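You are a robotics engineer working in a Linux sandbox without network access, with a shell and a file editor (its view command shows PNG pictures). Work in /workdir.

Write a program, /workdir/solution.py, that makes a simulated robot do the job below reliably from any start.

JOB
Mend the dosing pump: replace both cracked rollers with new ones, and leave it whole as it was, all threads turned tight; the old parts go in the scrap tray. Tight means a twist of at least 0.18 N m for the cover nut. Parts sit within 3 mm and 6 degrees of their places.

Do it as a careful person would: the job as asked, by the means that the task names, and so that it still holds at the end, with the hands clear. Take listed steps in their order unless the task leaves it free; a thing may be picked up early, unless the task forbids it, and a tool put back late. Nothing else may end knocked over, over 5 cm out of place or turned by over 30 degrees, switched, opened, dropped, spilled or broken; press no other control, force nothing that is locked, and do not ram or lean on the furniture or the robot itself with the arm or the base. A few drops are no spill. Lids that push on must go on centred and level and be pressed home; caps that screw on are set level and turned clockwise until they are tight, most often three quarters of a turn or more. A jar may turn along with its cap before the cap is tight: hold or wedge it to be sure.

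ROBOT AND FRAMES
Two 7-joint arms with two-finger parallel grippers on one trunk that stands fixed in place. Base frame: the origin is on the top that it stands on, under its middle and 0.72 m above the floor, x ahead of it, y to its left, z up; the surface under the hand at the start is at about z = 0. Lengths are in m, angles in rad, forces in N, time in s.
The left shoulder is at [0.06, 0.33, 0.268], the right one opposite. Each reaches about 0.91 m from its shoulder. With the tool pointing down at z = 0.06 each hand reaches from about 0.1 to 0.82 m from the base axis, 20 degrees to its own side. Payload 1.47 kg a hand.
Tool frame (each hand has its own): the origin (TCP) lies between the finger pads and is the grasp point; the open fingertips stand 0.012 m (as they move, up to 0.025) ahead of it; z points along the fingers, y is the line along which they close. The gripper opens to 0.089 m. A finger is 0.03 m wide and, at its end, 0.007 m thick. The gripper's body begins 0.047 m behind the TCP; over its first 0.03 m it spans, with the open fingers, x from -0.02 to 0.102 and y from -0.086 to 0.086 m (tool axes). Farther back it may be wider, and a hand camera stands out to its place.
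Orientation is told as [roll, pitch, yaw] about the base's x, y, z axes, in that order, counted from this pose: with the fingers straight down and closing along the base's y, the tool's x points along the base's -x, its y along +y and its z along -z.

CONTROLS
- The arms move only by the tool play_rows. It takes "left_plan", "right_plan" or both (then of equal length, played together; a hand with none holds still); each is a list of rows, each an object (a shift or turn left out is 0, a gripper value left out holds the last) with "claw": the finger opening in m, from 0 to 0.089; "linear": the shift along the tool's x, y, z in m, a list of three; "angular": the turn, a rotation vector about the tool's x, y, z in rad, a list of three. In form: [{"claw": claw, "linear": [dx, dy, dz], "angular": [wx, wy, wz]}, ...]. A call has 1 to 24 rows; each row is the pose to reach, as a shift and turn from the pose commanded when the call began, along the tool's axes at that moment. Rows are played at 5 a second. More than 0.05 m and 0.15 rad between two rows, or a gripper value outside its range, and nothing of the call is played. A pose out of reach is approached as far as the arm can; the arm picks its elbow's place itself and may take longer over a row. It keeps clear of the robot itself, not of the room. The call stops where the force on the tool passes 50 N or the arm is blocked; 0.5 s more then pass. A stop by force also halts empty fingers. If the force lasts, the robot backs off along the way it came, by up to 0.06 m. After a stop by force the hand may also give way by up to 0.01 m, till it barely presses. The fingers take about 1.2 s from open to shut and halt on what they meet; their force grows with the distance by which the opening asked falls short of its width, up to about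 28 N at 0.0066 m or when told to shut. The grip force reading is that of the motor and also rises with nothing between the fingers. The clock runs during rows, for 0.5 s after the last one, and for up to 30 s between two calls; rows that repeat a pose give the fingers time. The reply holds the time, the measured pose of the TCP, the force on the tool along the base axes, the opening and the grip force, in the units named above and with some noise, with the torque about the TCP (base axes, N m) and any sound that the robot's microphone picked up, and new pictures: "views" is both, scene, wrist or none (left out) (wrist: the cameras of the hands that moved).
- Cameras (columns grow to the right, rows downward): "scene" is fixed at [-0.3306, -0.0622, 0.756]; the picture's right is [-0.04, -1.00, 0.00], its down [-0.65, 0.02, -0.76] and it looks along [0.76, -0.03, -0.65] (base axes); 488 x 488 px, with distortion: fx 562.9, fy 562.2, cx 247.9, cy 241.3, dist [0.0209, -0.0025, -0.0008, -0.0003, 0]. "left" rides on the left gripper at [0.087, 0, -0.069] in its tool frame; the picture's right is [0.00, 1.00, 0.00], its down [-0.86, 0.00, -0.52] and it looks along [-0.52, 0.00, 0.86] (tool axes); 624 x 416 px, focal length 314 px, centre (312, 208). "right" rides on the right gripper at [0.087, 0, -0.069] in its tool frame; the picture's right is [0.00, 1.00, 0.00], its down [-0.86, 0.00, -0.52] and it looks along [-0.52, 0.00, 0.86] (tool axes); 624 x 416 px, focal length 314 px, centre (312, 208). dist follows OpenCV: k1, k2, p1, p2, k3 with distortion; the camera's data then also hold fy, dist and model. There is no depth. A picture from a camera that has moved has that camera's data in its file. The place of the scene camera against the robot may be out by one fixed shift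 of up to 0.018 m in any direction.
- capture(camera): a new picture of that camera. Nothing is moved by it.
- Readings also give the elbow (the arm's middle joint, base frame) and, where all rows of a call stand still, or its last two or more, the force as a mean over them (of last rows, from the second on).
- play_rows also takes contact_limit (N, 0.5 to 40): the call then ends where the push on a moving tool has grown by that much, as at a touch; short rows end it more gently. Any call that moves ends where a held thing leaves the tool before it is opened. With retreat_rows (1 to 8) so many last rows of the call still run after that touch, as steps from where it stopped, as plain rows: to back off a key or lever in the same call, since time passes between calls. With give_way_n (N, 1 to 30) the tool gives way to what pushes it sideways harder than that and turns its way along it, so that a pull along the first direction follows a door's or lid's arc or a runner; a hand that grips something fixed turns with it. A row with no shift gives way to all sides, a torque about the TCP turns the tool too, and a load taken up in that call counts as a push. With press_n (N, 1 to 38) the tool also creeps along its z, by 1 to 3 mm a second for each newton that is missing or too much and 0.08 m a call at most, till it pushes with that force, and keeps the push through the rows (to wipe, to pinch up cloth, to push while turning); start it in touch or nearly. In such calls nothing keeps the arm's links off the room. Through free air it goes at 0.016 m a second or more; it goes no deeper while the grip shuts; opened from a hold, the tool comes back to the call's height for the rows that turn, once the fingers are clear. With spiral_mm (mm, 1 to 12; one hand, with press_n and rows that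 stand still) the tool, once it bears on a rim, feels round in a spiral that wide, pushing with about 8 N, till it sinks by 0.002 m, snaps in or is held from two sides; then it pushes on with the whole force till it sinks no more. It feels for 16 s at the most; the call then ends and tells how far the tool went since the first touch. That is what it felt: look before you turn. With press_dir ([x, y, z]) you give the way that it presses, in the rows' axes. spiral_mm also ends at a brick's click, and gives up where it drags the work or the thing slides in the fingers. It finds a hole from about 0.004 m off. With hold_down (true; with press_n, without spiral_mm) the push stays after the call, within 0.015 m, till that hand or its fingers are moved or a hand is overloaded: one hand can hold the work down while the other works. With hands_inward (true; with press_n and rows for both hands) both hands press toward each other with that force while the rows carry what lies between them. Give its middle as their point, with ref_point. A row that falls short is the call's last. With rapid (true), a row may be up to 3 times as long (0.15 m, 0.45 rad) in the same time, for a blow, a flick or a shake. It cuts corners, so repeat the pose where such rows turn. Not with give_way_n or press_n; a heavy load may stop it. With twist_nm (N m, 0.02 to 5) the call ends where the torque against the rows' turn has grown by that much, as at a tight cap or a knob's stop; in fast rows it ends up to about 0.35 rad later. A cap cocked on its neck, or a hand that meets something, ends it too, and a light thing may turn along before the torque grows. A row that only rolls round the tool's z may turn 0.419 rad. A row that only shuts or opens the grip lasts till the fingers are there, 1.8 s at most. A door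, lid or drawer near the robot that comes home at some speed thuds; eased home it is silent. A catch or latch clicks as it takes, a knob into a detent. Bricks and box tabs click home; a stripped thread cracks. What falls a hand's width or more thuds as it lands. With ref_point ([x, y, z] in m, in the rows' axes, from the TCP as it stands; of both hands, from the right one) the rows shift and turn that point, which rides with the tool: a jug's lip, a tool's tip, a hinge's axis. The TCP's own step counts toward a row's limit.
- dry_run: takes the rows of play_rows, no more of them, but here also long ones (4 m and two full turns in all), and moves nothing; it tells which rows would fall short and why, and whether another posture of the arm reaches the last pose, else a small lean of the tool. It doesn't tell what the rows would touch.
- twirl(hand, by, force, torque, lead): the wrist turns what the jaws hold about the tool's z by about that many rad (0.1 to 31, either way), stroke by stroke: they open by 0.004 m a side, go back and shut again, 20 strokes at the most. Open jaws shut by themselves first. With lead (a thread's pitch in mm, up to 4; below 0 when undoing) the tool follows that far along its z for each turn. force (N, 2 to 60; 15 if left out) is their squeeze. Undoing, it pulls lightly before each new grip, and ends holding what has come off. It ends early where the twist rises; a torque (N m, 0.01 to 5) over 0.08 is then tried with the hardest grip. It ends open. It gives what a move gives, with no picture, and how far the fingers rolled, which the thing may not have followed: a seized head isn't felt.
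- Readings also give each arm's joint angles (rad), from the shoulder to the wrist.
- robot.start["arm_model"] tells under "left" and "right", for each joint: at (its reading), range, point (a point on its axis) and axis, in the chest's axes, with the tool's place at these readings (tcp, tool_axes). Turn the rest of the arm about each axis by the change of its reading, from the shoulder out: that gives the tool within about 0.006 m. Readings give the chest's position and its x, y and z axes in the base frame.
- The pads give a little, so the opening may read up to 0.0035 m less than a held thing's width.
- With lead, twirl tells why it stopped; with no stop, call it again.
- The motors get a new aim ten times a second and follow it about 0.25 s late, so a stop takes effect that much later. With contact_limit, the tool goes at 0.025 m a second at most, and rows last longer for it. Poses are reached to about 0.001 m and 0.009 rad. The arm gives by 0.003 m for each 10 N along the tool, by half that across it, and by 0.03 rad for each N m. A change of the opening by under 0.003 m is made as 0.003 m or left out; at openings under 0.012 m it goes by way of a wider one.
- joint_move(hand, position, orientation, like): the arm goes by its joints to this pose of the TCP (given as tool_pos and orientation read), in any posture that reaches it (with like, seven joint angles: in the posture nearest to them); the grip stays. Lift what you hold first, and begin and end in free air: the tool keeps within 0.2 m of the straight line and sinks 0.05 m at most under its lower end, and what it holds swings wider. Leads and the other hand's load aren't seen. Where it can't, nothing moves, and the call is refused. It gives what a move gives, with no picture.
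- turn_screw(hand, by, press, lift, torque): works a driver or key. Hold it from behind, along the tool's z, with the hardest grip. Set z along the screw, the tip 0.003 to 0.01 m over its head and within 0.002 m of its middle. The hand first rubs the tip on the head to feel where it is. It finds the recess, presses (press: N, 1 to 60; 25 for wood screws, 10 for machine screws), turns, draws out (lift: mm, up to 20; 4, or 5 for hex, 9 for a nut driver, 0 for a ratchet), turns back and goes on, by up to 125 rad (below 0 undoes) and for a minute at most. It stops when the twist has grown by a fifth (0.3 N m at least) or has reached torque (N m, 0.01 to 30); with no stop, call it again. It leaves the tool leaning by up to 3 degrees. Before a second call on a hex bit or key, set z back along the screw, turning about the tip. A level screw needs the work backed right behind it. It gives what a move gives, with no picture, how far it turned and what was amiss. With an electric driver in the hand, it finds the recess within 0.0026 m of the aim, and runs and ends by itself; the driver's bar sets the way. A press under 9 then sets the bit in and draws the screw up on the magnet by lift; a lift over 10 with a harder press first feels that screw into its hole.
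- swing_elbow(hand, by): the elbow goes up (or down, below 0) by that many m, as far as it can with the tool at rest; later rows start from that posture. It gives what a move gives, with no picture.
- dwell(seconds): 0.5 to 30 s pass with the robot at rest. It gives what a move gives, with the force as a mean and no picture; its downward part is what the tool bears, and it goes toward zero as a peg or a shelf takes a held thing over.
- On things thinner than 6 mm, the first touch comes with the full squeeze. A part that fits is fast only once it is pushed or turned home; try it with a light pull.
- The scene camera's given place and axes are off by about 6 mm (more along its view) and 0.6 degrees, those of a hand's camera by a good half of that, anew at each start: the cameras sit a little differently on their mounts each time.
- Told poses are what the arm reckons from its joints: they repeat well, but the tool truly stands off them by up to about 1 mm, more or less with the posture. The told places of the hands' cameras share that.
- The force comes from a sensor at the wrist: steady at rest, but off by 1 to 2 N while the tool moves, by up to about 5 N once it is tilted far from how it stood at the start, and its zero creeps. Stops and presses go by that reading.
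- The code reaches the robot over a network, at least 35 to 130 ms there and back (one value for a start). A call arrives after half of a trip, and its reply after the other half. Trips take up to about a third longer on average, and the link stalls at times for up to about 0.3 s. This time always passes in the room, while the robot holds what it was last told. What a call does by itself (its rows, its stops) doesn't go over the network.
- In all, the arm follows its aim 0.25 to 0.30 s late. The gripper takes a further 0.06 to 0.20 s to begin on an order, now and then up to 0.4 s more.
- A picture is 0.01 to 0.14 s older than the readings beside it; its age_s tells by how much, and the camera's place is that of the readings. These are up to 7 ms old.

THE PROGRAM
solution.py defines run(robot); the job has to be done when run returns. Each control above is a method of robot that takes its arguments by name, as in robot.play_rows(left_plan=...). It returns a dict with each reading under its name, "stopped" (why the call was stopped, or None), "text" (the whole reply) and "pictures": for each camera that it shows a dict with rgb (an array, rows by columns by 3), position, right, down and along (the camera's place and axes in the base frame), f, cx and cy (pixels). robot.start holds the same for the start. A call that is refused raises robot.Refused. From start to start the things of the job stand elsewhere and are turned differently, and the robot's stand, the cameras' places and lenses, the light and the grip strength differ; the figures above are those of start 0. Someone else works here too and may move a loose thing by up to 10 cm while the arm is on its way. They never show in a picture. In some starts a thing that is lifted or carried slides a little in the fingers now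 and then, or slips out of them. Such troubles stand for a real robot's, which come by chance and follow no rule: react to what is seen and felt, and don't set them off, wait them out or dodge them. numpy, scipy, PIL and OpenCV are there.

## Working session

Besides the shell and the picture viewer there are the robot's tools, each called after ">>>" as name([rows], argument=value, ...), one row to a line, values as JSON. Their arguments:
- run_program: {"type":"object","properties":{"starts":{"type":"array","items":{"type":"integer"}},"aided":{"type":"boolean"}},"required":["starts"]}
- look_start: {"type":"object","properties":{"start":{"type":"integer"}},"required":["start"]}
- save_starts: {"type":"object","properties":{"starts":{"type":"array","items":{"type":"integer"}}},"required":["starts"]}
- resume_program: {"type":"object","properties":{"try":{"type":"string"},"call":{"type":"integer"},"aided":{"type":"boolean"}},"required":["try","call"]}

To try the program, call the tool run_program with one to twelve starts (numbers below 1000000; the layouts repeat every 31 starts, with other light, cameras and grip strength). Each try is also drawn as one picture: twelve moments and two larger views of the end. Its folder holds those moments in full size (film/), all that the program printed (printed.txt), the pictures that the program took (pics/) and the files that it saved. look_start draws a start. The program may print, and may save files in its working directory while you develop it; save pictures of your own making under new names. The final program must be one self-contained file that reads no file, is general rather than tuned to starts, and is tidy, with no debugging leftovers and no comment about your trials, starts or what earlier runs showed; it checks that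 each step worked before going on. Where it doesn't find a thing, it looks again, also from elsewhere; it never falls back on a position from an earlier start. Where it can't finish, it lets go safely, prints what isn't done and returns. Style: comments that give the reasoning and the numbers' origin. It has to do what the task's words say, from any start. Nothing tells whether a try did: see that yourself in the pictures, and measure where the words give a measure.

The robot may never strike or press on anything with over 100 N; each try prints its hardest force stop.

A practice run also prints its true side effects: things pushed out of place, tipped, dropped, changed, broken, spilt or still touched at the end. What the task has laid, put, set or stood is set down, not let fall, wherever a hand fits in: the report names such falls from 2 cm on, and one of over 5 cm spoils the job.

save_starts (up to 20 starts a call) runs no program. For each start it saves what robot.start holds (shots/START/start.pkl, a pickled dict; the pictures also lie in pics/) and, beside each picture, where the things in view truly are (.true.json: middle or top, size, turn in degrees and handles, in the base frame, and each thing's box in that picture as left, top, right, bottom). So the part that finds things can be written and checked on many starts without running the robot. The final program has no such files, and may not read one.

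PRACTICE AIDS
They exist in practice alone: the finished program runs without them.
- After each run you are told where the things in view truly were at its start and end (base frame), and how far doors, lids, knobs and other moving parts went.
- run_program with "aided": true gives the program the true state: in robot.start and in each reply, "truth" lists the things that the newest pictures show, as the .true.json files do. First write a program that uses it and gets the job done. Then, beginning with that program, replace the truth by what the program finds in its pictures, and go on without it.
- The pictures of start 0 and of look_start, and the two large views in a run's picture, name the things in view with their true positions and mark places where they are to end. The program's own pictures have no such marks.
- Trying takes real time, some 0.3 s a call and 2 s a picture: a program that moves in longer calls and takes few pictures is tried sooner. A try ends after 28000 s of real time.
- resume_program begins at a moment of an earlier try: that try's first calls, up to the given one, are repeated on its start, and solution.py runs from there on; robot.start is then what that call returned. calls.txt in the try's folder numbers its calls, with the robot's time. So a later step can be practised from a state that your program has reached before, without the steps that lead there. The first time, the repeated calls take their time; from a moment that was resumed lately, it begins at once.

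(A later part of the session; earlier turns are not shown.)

>>> run_program(starts=[404,405,406,407,408,409,410,411,412,413,414,415])

```text
start 404: the program ran to its end; ended at 679 s after 403 calls; force stops 0; side effects: none; picture: runs/057_start404/film.png
truly, at the start (base frame, m): pump tube middle [0.16, -0.1, 0.063], turned -90.0 degrees; roller middle [0.003, -0.145, 0.012], turned -178.0 degrees; roller middle [0.285, -0.092, 0.015], turned 172.0 degrees; rotor bar middle [0.172, -0.1, 0.082], turned -90.0 degrees; pump cover middle [0.162, -0.1, 0.088], turned -90.0 degrees; rotor cap middle [0.172, -0.1, 0.094], turned -90.0 degrees; cover nut middle [0.162, -0.038, 0.118], turned -90.0 degrees; cover nut middle [0.162, -0.162, 0.118], turned -90.0 degrees; cracked roller middle [0.172, -0.079, 0.065], turned -90.0 degrees; cracked roller middle [0.172, -0.121, 0.065], turned -90.0 degrees; scrap top [0.087, 0.162, 0.007], turned -54.0 degrees; leaflet middle [0.502, 0.056, 0.133], turned -94.0 degrees; scrap screen middle [0.248, -0.392, 0.017], turned 1.0 degrees
truly, at the end (base frame, m): pump tube middle [0.16, -0.1, 0.063], turned -90.0 degrees; roller middle [0.172, -0.12, 0.065], turned -168.0 degrees; roller middle [0.172, -0.079, 0.065], turned 111.0 degrees; rotor bar middle [0.172, -0.1, 0.082], turned -90.0 degrees; pump cover middle [0.162, -0.1, 0.088], turned -90.0 degrees; rotor cap middle [0.172, -0.1, 0.094], turned -90.0 degrees; cover nut middle [0.162, -0.038, 0.118], turned -104.0 degrees; cover nut middle [0.162, -0.162, 0.118], turned 95.0 degrees; cracked roller middle [0.085, 0.124, 0.019], turned -60.0 degrees; cracked roller middle [0.122, 0.151, 0.019], turned 151.0 degrees; scrap top [0.087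, 0.162, 0.007], turned -54.0 degrees; scrap screen middle [0.248, -0.392, 0.017], turned 1.0 degrees; scrap screen middle [0.25, -0.553, 0.017], turned -1.0 degrees; leaflet middle [0.459, -0.82, 0.133], turned -90.0 degrees; scrap tray middle [0.087, 0.162, 0.018], turned -54.0 degrees
The pump is mended.

start 405: the program ran to its end; ended at 732 s after 401 calls; force stops 0; side effects: none; picture: runs/057_start405/film.png
truly, at the start (base frame, m): pump tube middle [0.26, -0.15, 0.063], turned -90.0 degrees; roller middle [0.179, -0.009, 0.015], turned 63.0 degrees; roller middle [0.24, 0.106, 0.015], turned -109.0 degrees; rotor bar middle [0.272, -0.15, 0.082], turned -90.0 degrees; pump cover middle [0.262, -0.15, 0.088], turned -90.0 degrees; rotor cap middle [0.272, -0.15, 0.094], turned -90.0 degrees; cover nut middle [0.262, -0.088, 0.118], turned -90.0 degrees; cover nut middle [0.262, -0.212, 0.118], turned -90.0 degrees; cracked roller middle [0.272, -0.129, 0.065], turned -90.0 degrees; cracked roller middle [0.272, -0.171, 0.065], turned -90.0 degrees; scrap top [0.255, 0.24, 0.007], turned -90.0 degrees; leaflet middle [0.553, -0.011, 0.133], turned -87.0 degrees; scrap screen middle [0.348, -0.442, 0.017], turned 1.0 degrees; scrap tray middle [0.255, 0.24, 0.018], turned -90.0 degrees
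truly, at the end (base frame, m): pump tube middle [0.26, -0.15, 0.063], turned -90.0 degrees; roller middle [0.272, -0.129, 0.065], turned -68.0 degrees; roller middle [0.272, -0.171, 0.065], turned -149.0 degrees; rotor bar middle [0.272, -0.15, 0.082], turned -90.0 degrees; pump cover middle [0.263, -0.15, 0.088], turned -90.0 degrees; rotor cap middle [0.272, -0.15, 0.094], turned -81.0 degrees; cover nut middle [0.262, -0.088, 0.118], turned -143.0 degrees; cover nut middle [0.262, -0.212, 0.118], turned 125.0 degrees; cracked roller middle [0.28, 0.24, 0.019], turned -30.0 degrees; cracked roller middle [0.279, 0.21, 0.019], turned -89.0 degrees; scrap top [0.255, 0.24, 0.007], turned -90.0 degrees; scrap screen middle [0.348, -0.442, 0.017], turned 1.0 degrees; leaflet middle [0.553, -0.011, 0.133], turned -87.0 degrees; scrap screen middle [0.35, -0.603, 0.017], turned -1.0 degrees; rinse arm middle [0.257, -0.565, 0.014], turned -90.0 degrees; wash arm middle [0.193, -0.56, 0.016], turned -90.0 degrees
The pump is mended.

start 406: the program ran to its end; ended at 759 s after 438 calls; force stops 0; side effects: none; picture: runs/057_start406/film.png
truly, at the start (base frame, m): pump tube middle [0.361, -0.205, 0.063], turned -45.0 degrees; roller middle [0.29, -0.052, 0.015], turned -97.0 degrees; roller middle [0.25, -0.173, 0.015], turned -2.0 degrees; rotor bar middle [0.369, -0.197, 0.082], turned -45.0 degrees; pump cover middle [0.362, -0.204, 0.088], turned -45.0 degrees; rotor cap middle [0.369, -0.197, 0.094], turned -45.0 degrees; cover nut middle [0.318, -0.16, 0.118], turned -45.0 degrees; cover nut middle [0.406, -0.247, 0.118], turned -45.0 degrees; cracked roller middle [0.355, -0.182, 0.065], turned -45.0 degrees; cracked roller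 middle [0.384, -0.211, 0.065], turned -45.0 degrees; scrap top [0.192, -0.004, 0.007], turned -35.0 degrees; leaflet middle [0.461, 0.093, 0.133], turned -43.0 degrees; scrap screen middle [0.629, -0.349, 0.017], turned 46.0 degrees; scrap tray middle [0.192, -0.004, 0.018], turned -35.0 degrees; wash arm middle [0.603, -0.542, 0.016], turned -45.0 degrees; rinse arm middle [0.652, -0.501, 0.014], turned -45.0 degrees
truly, at the end (base frame, m): pump tube middle [0.361, -0.205, 0.063], turned -45.0 degrees; roller middle [0.355, -0.182, 0.065], turned -91.0 degrees; roller middle [0.384, -0.211, 0.065], turned -70.0 degrees; rotor bar middle [0.369, -0.197, 0.082], turned -45.0 degrees; pump cover middle [0.362, -0.203, 0.088], turned -46.0 degrees; rotor cap middle [0.369, -0.197, 0.094], turned 125.0 degrees; cover nut middle [0.318, -0.16, 0.118], turned 73.0 degrees; cover nut middle [0.406, -0.247, 0.118], turned 112.0 degrees; cracked roller middle [0.191, -0.005, 0.019], turned -60.0 degrees; cracked roller middle [0.214, -0.023, 0.019], turned -30.0 degrees; scrap top [0.192, -0.004, 0.007], turned -36.0 degrees; leaflet middle [0.461, 0.093, 0.133], turned -43.0 degrees; scrap screen middle [0.629, -0.349, 0.017], turned 46.0 degrees; scrap tray middle [0.192, -0.004, 0.018], turned -36.0 degrees
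The pump is mended.

start 407: the program ran to its end; ended at 757 s after 430 calls; force stops 0; side effects: none; picture: runs/057_start407/film.png
truly, at the start (base frame, m): pump tube middle [0.26, -0.15, 0.063], turned -90.0 degrees; roller middle [0.08, -0.035, 0.012], turned 158.0 degrees; rotor bar middle [0.272, -0.15, 0.082], turned -90.0 degrees; pump cover middle [0.262, -0.15, 0.088], turned -90.0 degrees; rotor cap middle [0.272, -0.15, 0.094], turned -90.0 degrees; cover nut middle [0.262, -0.088, 0.118], turned -90.0 degrees; cover nut middle [0.262, -0.212, 0.118], turned -90.0 degrees; cracked roller middle [0.272, -0.129, 0.065], turned -90.0 degrees; cracked roller middle [0.272, -0.171, 0.065], turned -90.0 degrees; scrap top [0.255, 0.24, 0.007], turned -90.0 degrees; scrap screen middle [0.348, -0.442, 0.017], turned 1.0 degrees; scrap screen middle [0.35, -0.603, 0.017], turned -1.0 degrees; leaflet middle [0.588, -0.045, 0.133], turned -101.0 degrees
truly, at the end (base frame, m): pump tube middle [0.261, -0.15, 0.063], turned -90.0 degrees; roller middle [0.272, -0.171, 0.065], turned 113.0 degrees; roller middle [0.272, -0.129, 0.065], turned 148.0 degrees; rotor bar middle [0.272, -0.15, 0.082], turned -90.0 degrees; pump cover middle [0.262, -0.15, 0.088], turned -90.0 degrees; rotor cap middle [0.272, -0.15, 0.094], turned 128.0 degrees; cover nut middle [0.262, -0.088, 0.118], turned -151.0 degrees; cover nut middle [0.262, -0.212, 0.118], turned 116.0 degrees; cracked roller middle [0.276, 0.24, 0.019], turned -30.0 degrees; cracked roller middle [0.276, 0.21, 0.019], turned -107.0 degrees; scrap top [0.255, 0.24, 0.007], turned -90.0 degrees; scrap screen middle [0.348, -0.442, 0.017], turned 1.0 degrees; scrap screen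 middle [0.35, -0.603, 0.017], turned -1.0 degrees; leaflet middle [0.588, -0.045, 0.133], turned -101.0 degrees; rinse arm middle [0.257, -0.565, 0.014], turned -90.0 degrees; wash arm middle [0.193, -0.56, 0.016], turned -90.0 degrees
The pump is mended.

start 408: the program ran to its end; ended at 774 s after 427 calls; force stops 0; side effects: none; picture: runs/057_start408/film.png
truly, at the start (base frame, m): pump tube middle [0.361, -0.276, 0.063], turned -45.0 degrees; roller middle [0.287, -0.137, 0.015], turned -172.0 degrees; roller middle [0.251, -0.206, 0.015], turned 178.0 degrees; rotor bar middle [0.369, -0.267, 0.082], turned -45.0 degrees; pump cover middle [0.362, -0.274, 0.088], turned -45.0 degrees; rotor cap middle [0.369, -0.267, 0.094], turned -45.0 degrees; cover nut middle [0.318, -0.231, 0.118], turned -45.0 degrees; cover nut middle [0.406, -0.318, 0.118], turned -45.0 degrees; cracked roller middle [0.355, -0.253, 0.065], turned -45.0 degrees; cracked roller middle [0.384, -0.282, 0.065], turned -45.0 degrees; scrap top [0.116, -0.163, 0.007], turned 16.0 degrees; leaflet middle [0.464, 0.0, 0.133], turned -47.0 degrees; scrap screen middle [0.629, -0.42, 0.017], turned 46.0 degrees; wash arm middle [0.603, -0.613, 0.016], turned -45.0 degrees; rinse arm middle [0.652, -0.571, 0.014], turned -45.0 degrees
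truly, at the end (base frame, m): pump tube middle [0.361, -0.276, 0.063], turned -45.0 degrees; roller middle [0.384, -0.282, 0.065], turned 103.0 degrees; roller middle [0.355, -0.253, 0.065], turned -178.0 degrees; rotor bar middle [0.369, -0.267, 0.082], turned -45.0 degrees; pump cover middle [0.362, -0.274, 0.088], turned -45.0 degrees; rotor cap middle [0.369, -0.267, 0.094], turned 166.0 degrees; cover nut middle [0.318, -0.231, 0.118], turned 23.0 degrees; cover nut middle [0.406, -0.318, 0.118], turned -169.0 degrees; cracked roller middle [0.136, -0.131, 0.019], turned 30.0 degrees; cracked roller middle [0.101, -0.117, 0.019], turned -61.0 degrees; scrap top [0.116, -0.163, 0.007], turned 16.0 degrees; scrap screen middle [0.629, -0.42, 0.017], turned 46.0 degrees; leaflet middle [0.464, 0.0, 0.133], turned -47.0 degrees; scrap tray middle [0.116, -0.163, 0.018], turned 16.0 degrees
The pump is mended.

start 409: the program ran to its end; ended at 769 s after 467 calls; force stops 0; side effects: none; picture: runs/057_start409/film.png
truly, at the start (base frame, m): pump tube middle [0.361, -0.205, 0.063], turned -45.0 degrees; roller middle [0.151, -0.277, 0.012], turned -162.0 degrees; roller middle [0.184, -0.182, 0.012], turned 174.0 degrees; rotor bar middle [0.369, -0.197, 0.082], turned -45.0 degrees; pump cover middle [0.362, -0.204, 0.088], turned -45.0 degrees; rotor cap middle [0.369, -0.197, 0.094], turned -45.0 degrees; cover nut middle [0.318, -0.16, 0.118], turned -45.0 degrees; cover nut middle [0.406, -0.247, 0.118], turned -45.0 degrees; cracked roller middle [0.355, -0.182, 0.065], turned -45.0 degrees; cracked roller middle [0.384, -0.211, 0.065], turned -45.0 degrees; scrap top [0.256, -0.001, 0.007], turned 21.0 degrees; leaflet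 middle [0.499, 0.115, 0.133], turned -36.0 degrees; scrap screen middle [0.629, -0.349, 0.017], turned 46.0 degrees; scrap tray middle [0.256, -0.001, 0.018], turned 21.0 degrees; rinse arm middle [0.652, -0.501, 0.014], turned -45.0 degrees; wash arm middle [0.603, -0.542, 0.016], turned -45.0 degrees
truly, at the end (base frame, m): pump tube middle [0.361, -0.205, 0.063], turned -45.0 degrees; roller middle [0.384, -0.211, 0.065], turned 174.0 degrees; roller middle [0.354, -0.182, 0.065], turned -161.0 degrees; rotor bar middle [0.369, -0.197, 0.082], turned -45.0 degrees; pump cover middle [0.363, -0.204, 0.088], turned -45.0 degrees; rotor cap middle [0.369, -0.197, 0.094], turned -36.0 degrees; cover nut middle [0.318, -0.16, 0.118], turned 54.0 degrees; cover nut middle [0.406, -0.247, 0.118], turned 132.0 degrees; cracked roller middle [0.254, -0.001, 0.019], turned -60.0 degrees; cracked roller middle [0.237, 0.04, 0.019], turned -60.0 degrees; scrap top [0.256, -0.001, 0.007], turned 21.0 degrees; scrap tray middle [0.256, -0.001, 0.018], turned 21.0 degrees; scrap screen middle [0.629, -0.349, 0.017], turned 46.0 degrees; leaflet middle [0.499, 0.115, 0.133], turned -36.0 degrees
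The pump is mended.

start 410: the program ran to its end; ended at 711 s after 414 calls; force stops 0; side effects: none; picture: runs/057_start410/film.png
truly, at the start (base frame, m): pump tube middle [0.26, -0.15, 0.063], turned -90.0 degrees; roller middle [0.14, -0.252, 0.012], turned -29.0 degrees; roller middle [0.12, -0.066, 0.012], turned 179.0 degrees; rotor bar middle [0.272, -0.15, 0.082], turned -90.0 degrees; pump cover middle [0.262, -0.15, 0.088], turned -90.0 degrees; rotor cap middle [0.272, -0.15, 0.094], turned -90.0 degrees; cover nut middle [0.262, -0.088, 0.118], turned -90.0 degrees; cover nut middle [0.262, -0.212, 0.118], turned -90.0 degrees; cracked roller middle [0.272, -0.129, 0.065], turned -90.0 degrees; scrap top [0.182, 0.193, 0.007], turned 14.0 degrees; scrap screen middle [0.348, -0.442, 0.017], turned 1.0 degrees; scrap screen middle [0.35, -0.603, 0.017], turned -1.0 degrees; leaflet middle [0.577, -0.049, 0.133], turned -82.0 degrees; rinse arm middle [0.257, -0.565, 0.014], turned -90.0 degrees
truly, at the end (base frame, m): pump tube middle [0.26, -0.15, 0.063], turned -90.0 degrees; roller middle [0.272, -0.13, 0.065], turned -139.0 degrees; roller middle [0.272, -0.17, 0.065], turned -162.0 degrees; rotor bar middle [0.272, -0.15, 0.082], turned -90.0 degrees; pump cover middle [0.263, -0.15, 0.088], turned -90.0 degrees; rotor cap middle [0.272, -0.15, 0.094], turned -90.0 degrees; cover nut middle [0.262, -0.088, 0.118], turned 62.0 degrees; cover nut middle [0.262, -0.212, 0.118], turned -6.0 degrees; cracked roller middle [0.191, 0.149, 0.019], turned -90.0 degrees; cracked roller middle [0.213, 0.178, 0.019], turned -150.0 degrees; scrap top [0.182, 0.193, 0.007], turned 14.0 degrees; scrap screen middle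 [0.348, -0.442, 0.017], turned 1.0 degrees; leaflet middle [0.577, -0.049, 0.133], turned -82.0 degrees; scrap screen middle [0.35, -0.603, 0.017], turned -1.0 degrees; rinse arm middle [0.257, -0.565, 0.014], turned -90.0 degrees; wash arm middle [0.193, -0.56, 0.016], turned -90.0 degrees
The pump is mended.

start 411: the program ran to its end; ended at 741 s after 420 calls; force stops 0; side effects: none; picture: runs/057_start411/film.png
truly, at the start (base frame, m): pump tube middle [0.26, -0.15, 0.063], turned -90.0 degrees; roller middle [0.237, 0.023, 0.015], turned -152.0 degrees; rotor bar middle [0.272, -0.15, 0.082], turned -90.0 degrees; pump cover middle [0.262, -0.15, 0.088], turned -90.0 degrees; rotor cap middle [0.272, -0.15, 0.094], turned -90.0 degrees; cover nut middle [0.262, -0.088, 0.118], turned -90.0 degrees; cover nut middle [0.262, -0.212, 0.118], turned -90.0 degrees; cracked roller middle [0.272, -0.171, 0.065], turned -90.0 degrees; scrap top [0.255, 0.24, 0.007], turned -90.0 degrees; scrap screen middle [0.348, -0.442, 0.017], turned 1.0 degrees; leaflet middle [0.607, -0.031, 0.133], turned -88.0 degrees; scrap tray middle [0.255, 0.24, 0.018], turned -90.0 degrees; rinse arm middle [0.257, -0.565, 0.014], turned -90.0 degrees
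truly, at the end (base frame, m): pump tube middle [0.26, -0.15, 0.063], turned -90.0 degrees; roller middle [0.272, -0.13, 0.065], turned -142.0 degrees; roller middle [0.272, -0.17, 0.065], turned 117.0 degrees; rotor bar middle [0.272, -0.15, 0.082], turned -90.0 degrees; pump cover middle [0.262, -0.15, 0.088], turned -90.0 degrees; rotor cap middle [0.272, -0.15, 0.094], turned 162.0 degrees; cover nut middle [0.262, -0.088, 0.118], turned 177.0 degrees; cover nut middle [0.262, -0.212, 0.118], turned 113.0 degrees; cracked roller middle [0.28, 0.24, 0.019], turned -30.0 degrees; cracked roller middle [0.279, 0.21, 0.019], turned -90.0 degrees; scrap top [0.255, 0.24, 0.007], turned -90.0 degrees; scrap screen middle [0.348, -0.442, 0.017], turned 1.0 degrees; scrap screen middle [0.35, -0.603, 0.017], turned -1.0 degrees; rinse arm middle [0.257, -0.565, 0.014], turned -90.0 degrees; leaflet middle [0.607, -0.031, 0.133], turned -88.0 degrees; wash arm middle [0.193, -0.56, 0.016], turned -90.0 degrees
The pump is mended.

start 412: the program ran to its end; ended at 825 s after 450 calls; force stops 0; side effects: none; picture: runs/057_start412/film.png
truly, at the start (base frame, m): pump tube middle [0.361, -0.276, 0.063], turned -45.0 degrees; roller middle [0.29, -0.094, 0.015], turned -43.0 degrees; roller middle [0.36, -0.106, 0.015], turned 179.0 degrees; rotor bar middle [0.369, -0.267, 0.082], turned -45.0 degrees; pump cover middle [0.362, -0.274, 0.088], turned -45.0 degrees; rotor cap middle [0.369, -0.267, 0.094], turned -45.0 degrees; cover nut middle [0.318, -0.231, 0.118], turned -45.0 degrees; cover nut middle [0.406, -0.318, 0.118], turned -45.0 degrees; cracked roller middle [0.355, -0.253, 0.065], turned -45.0 degrees; cracked roller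 middle [0.384, -0.282, 0.065], turned -45.0 degrees; scrap top [0.087, -0.098, 0.007], turned 141.0 degrees; leaflet middle [0.511, -0.031, 0.133], turned -51.0 degrees; wash arm middle [0.603, -0.613, 0.016], turned -45.0 degrees; scrap tray middle [0.087, -0.098, 0.018], turned 141.0 degrees; scrap screen middle [0.629, -0.42, 0.017], turned 46.0 degrees; rinse arm middle [0.652, -0.571, 0.014], turned -45.0 degrees
truly, at the end (base frame, m): pump tube middle [0.361, -0.276, 0.063], turned -45.0 degrees; roller middle [0.354, -0.253, 0.065], turned -139.0 degrees; roller middle [0.384, -0.282, 0.065], turned -63.0 degrees; rotor bar middle [0.369, -0.267, 0.082], turned -45.0 degrees; pump cover middle [0.362, -0.274, 0.088], turned -45.0 degrees; rotor cap middle [0.369, -0.267, 0.094], turned -53.0 degrees; cover nut middle [0.318, -0.231, 0.118], turned -6.0 degrees; cover nut middle [0.406, -0.318, 0.118], turned -164.0 degrees; cracked roller middle [0.086, -0.099, 0.019], turned 90.0 degrees; cracked roller middle [0.123, -0.1, 0.019], turned -31.0 degrees; scrap top [0.087, -0.098, 0.007], turned 141.0 degrees; leaflet middle [0.511, -0.031, 0.133], turned -51.0 degrees; scrap screen middle [0.629, -0.42, 0.017], turned 46.0 degrees
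The pump is mended.

start 413: the program ran to its end; ended at 721 s after 419 calls; force stops 0; side effects: none; picture: runs/057_start413/film.png
truly, at the start (base frame, m): pump tube middle [0.15, 0.04, 0.063], turned 180.0 degrees; roller middle [0.32, 0.072, 0.015], turned -143.0 degrees; roller middle [0.313, 0.015, 0.015], turned -7.0 degrees; rotor bar middle [0.15, 0.028, 0.082], turned 180.0 degrees; pump cover middle [0.15, 0.038, 0.088], turned 180.0 degrees; rotor cap middle [0.15, 0.028, 0.094], turned 180.0 degrees; cover nut middle [0.212, 0.038, 0.118], turned 180.0 degrees; cover nut middle [0.088, 0.038, 0.118], turned 180.0 degrees; scrap top [0.54, 0.045, 0.007], turned 180.0 degrees; leaflet middle [0.367, -0.268, 0.134], turned 163.0 degrees; scrap tray middle [0.54, 0.045, 0.018], turned 180.0 degrees
truly, at the end (base frame, m): pump tube middle [0.15, 0.04, 0.063], turned 180.0 degrees; roller middle [0.17, 0.028, 0.065], turned -104.0 degrees; roller middle [0.13, 0.028, 0.065], turned 44.0 degrees; rotor bar middle [0.15, 0.028, 0.082], turned -180.0 degrees; pump cover middle [0.151, 0.039, 0.088], turned -180.0 degrees; rotor cap middle [0.15, 0.028, 0.094], turned -120.0 degrees; cover nut middle [0.212, 0.038, 0.118], turned -96.0 degrees; cover nut middle [0.088, 0.038, 0.118], turned 74.0 degrees; cracked roller middle [0.54, 0.044, 0.019], turned -150.0 degrees; cracked roller middle [0.51, 0.046, 0.019], turned -180.0 degrees; scrap top [0.54, 0.045, 0.007], turned 180.0 degrees; leaflet middle [0.367, -0.268, 0.134], turned 163.0 degrees; scrap screen middle [-0.142, -0.048, 0.017], turned -89.0 degrees
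The pump is mended.

start 414: the program ran to its end; ended at 711 s after 405 calls; force stops 0; side effects: none; picture: runs/057_start414/film.png
truly, at the start (base frame, m): pump tube middle [0.26, -0.25, 0.063], turned -90.0 degrees; roller middle [0.333, -0.108, 0.015], turned 141.0 degrees; roller middle [0.377, -0.197, 0.015], turned -63.0 degrees; rotor bar middle [0.272, -0.25, 0.082], turned -90.0 degrees; pump cover middle [0.262, -0.25, 0.088], turned -90.0 degrees; rotor cap middle [0.272, -0.25, 0.094], turned -90.0 degrees; cover nut middle [0.262, -0.188, 0.118], turned -90.0 degrees; cover nut middle [0.262, -0.312, 0.118], turned -90.0 degrees; cracked roller middle [0.272, -0.229, 0.065], turned -90.0 degrees; cracked roller middle [0.272, -0.271, 0.065], turned -90.0 degrees; scrap top [0.162, -0.064, 0.007], turned 90.0 degrees; leaflet middle [0.544, -0.031, 0.133], turned -87.0 degrees; scrap screen middle [0.348, -0.542, 0.017], turned 1.0 degrees; scrap tray middle [0.161, -0.064, 0.018], turned 90.0 degrees; rinse arm middle [0.257, -0.665, 0.014], turned -90.0 degrees
truly, at the end (base frame, m): pump tube middle [0.26, -0.25, 0.063], turned -90.0 degrees; roller middle [0.272, -0.229, 0.065], turned 110.0 degrees; roller middle [0.272, -0.27, 0.065], turned 11.0 degrees; rotor bar middle [0.271, -0.25, 0.082], turned -90.0 degrees; pump cover middle [0.262, -0.25, 0.088], turned -90.0 degrees; rotor cap middle [0.272, -0.25, 0.094], turned -98.0 degrees; cover nut middle [0.262, -0.188, 0.118], turned 44.0 degrees; cover nut middle [0.262, -0.312, 0.118], turned 113.0 degrees; cracked roller middle [0.158, -0.062, 0.019], turned -91.0 degrees; cracked roller middle [0.158, -0.093, 0.019], turned -90.0 degrees; scrap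 top [0.162, -0.064, 0.007], turned 91.0 degrees; scrap tray middle [0.161, -0.064, 0.018], turned 91.0 degrees; scrap screen middle [0.348, -0.542, 0.017], turned 1.0 degrees; scrap screen middle [0.35, -0.703, 0.017], turned -1.0 degrees; rinse arm middle [0.257, -0.665, 0.014], turned -90.0 degrees; leaflet middle [0.544, -0.031, 0.133], turned -87.0 degrees
The pump is mended.

start 415: the program ran to its end; ended at 1020 s after 538 calls; force stops 0; side effects: none; picture: runs/057_start415/film.png
truly, at the start (base frame, m): pump tube middle [0.21, -0.2, 0.063], turned -90.0 degrees; roller middle [0.358, -0.171, 0.015], turned 77.0 degrees; roller middle [0.101, -0.142, 0.012], turned 112.0 degrees; rotor bar middle [0.222, -0.2, 0.082], turned -90.0 degrees; pump cover middle [0.212, -0.2, 0.088], turned -90.0 degrees; rotor cap middle [0.222, -0.2, 0.094], turned -90.0 degrees; cover nut middle [0.212, -0.138, 0.118], turned -90.0 degrees; cover nut middle [0.212, -0.262, 0.118], turned -90.0 degrees; cracked roller middle [0.222, -0.179, 0.065], turned -90.0 degrees; scrap top [0.146, 0.055, 0.007], turned 86.0 degrees; leaflet middle [0.536, -0.01, 0.133], turned -90.0 degrees; scrap screen middle [0.298, -0.492, 0.017], turned 1.0 degrees; scrap screen middle [0.3, -0.653, 0.017], turned -1.0 degrees
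truly, at the end (base frame, m): pump tube middle [0.21, -0.2, 0.063], turned -90.0 degrees; roller middle [0.222, -0.221, 0.065], turned 118.0 degrees; roller middle [0.222, -0.179, 0.065], turned -134.0 degrees; rotor bar middle [0.222, -0.2, 0.082], turned -90.0 degrees; pump cover middle [0.212, -0.199, 0.088], turned -90.0 degrees; rotor cap middle [0.222, -0.2, 0.094], turned -91.0 degrees; cover nut middle [0.212, -0.138, 0.118], turned -171.0 degrees; cover nut middle [0.212, -0.262, 0.118], turned 0.0 degrees; cracked roller middle [0.147, 0.055, 0.016], turned -61.0 degrees; cracked roller middle [0.147, 0.084, 0.019], turned -90.0 degrees; scrap top [0.146, 0.055, 0.007], turned 86.0 degrees; scrap screen middle [0.298, -0.492, 0.017], turned 1.0 degrees; scrap screen middle [0.3, -0.653, 0.017], turned -1.0 degrees; scrap tray middle [0.146, 0.055, 0.018], turned 86.0 degrees; rinse arm middle [0.207, -0.615, 0.014], turned -90.0 degrees
Trying again: the nut slipped out of the fingers
Trying again: the cracked roller slipped out of the fingers
Trying again: the rotor bar does not go home
The pump is mended.
```

View /workdir/runs/057_start415/film.png

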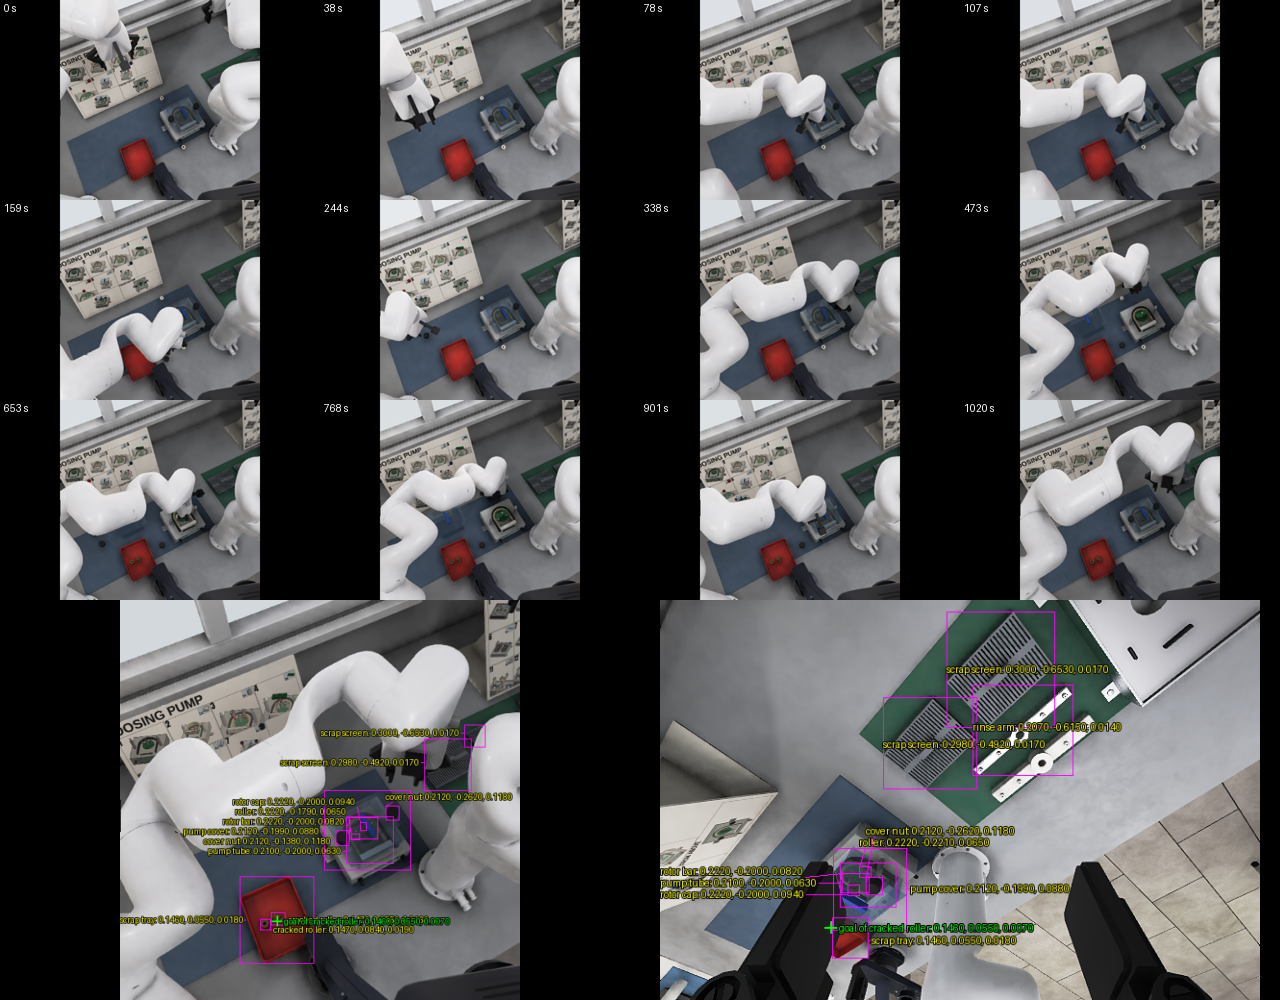

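```bash
cd /workdir; ls runs/057_start415; cat runs/057_start415/printed.txt; ls runs/057_start415/film; tail -5 runs/057_start415/calls.txt | cut -c1-300
```

```text
calls.txt
film
film.png
pics
printed.txt
solution.py
Trying again: the nut slipped out of the fingers
Trying again: the cracked roller slipped out of the fingers
Trying again: the rotor bar does not go home
The pump is mended.
00_0s.png
01_38s.png
02_78s.png
03_107s.png
04_159s.png
05_244s.png
06_338s.png
07_473s.png
08_653s.png
09_768s.png
10_901s.png
11_1020s.png
534 1016.2 s play_rows
535 1017.5 s play_rows
536 1017.6 s capture
537 1017.8 s dry_run
538 1020.0 s play_rows
```

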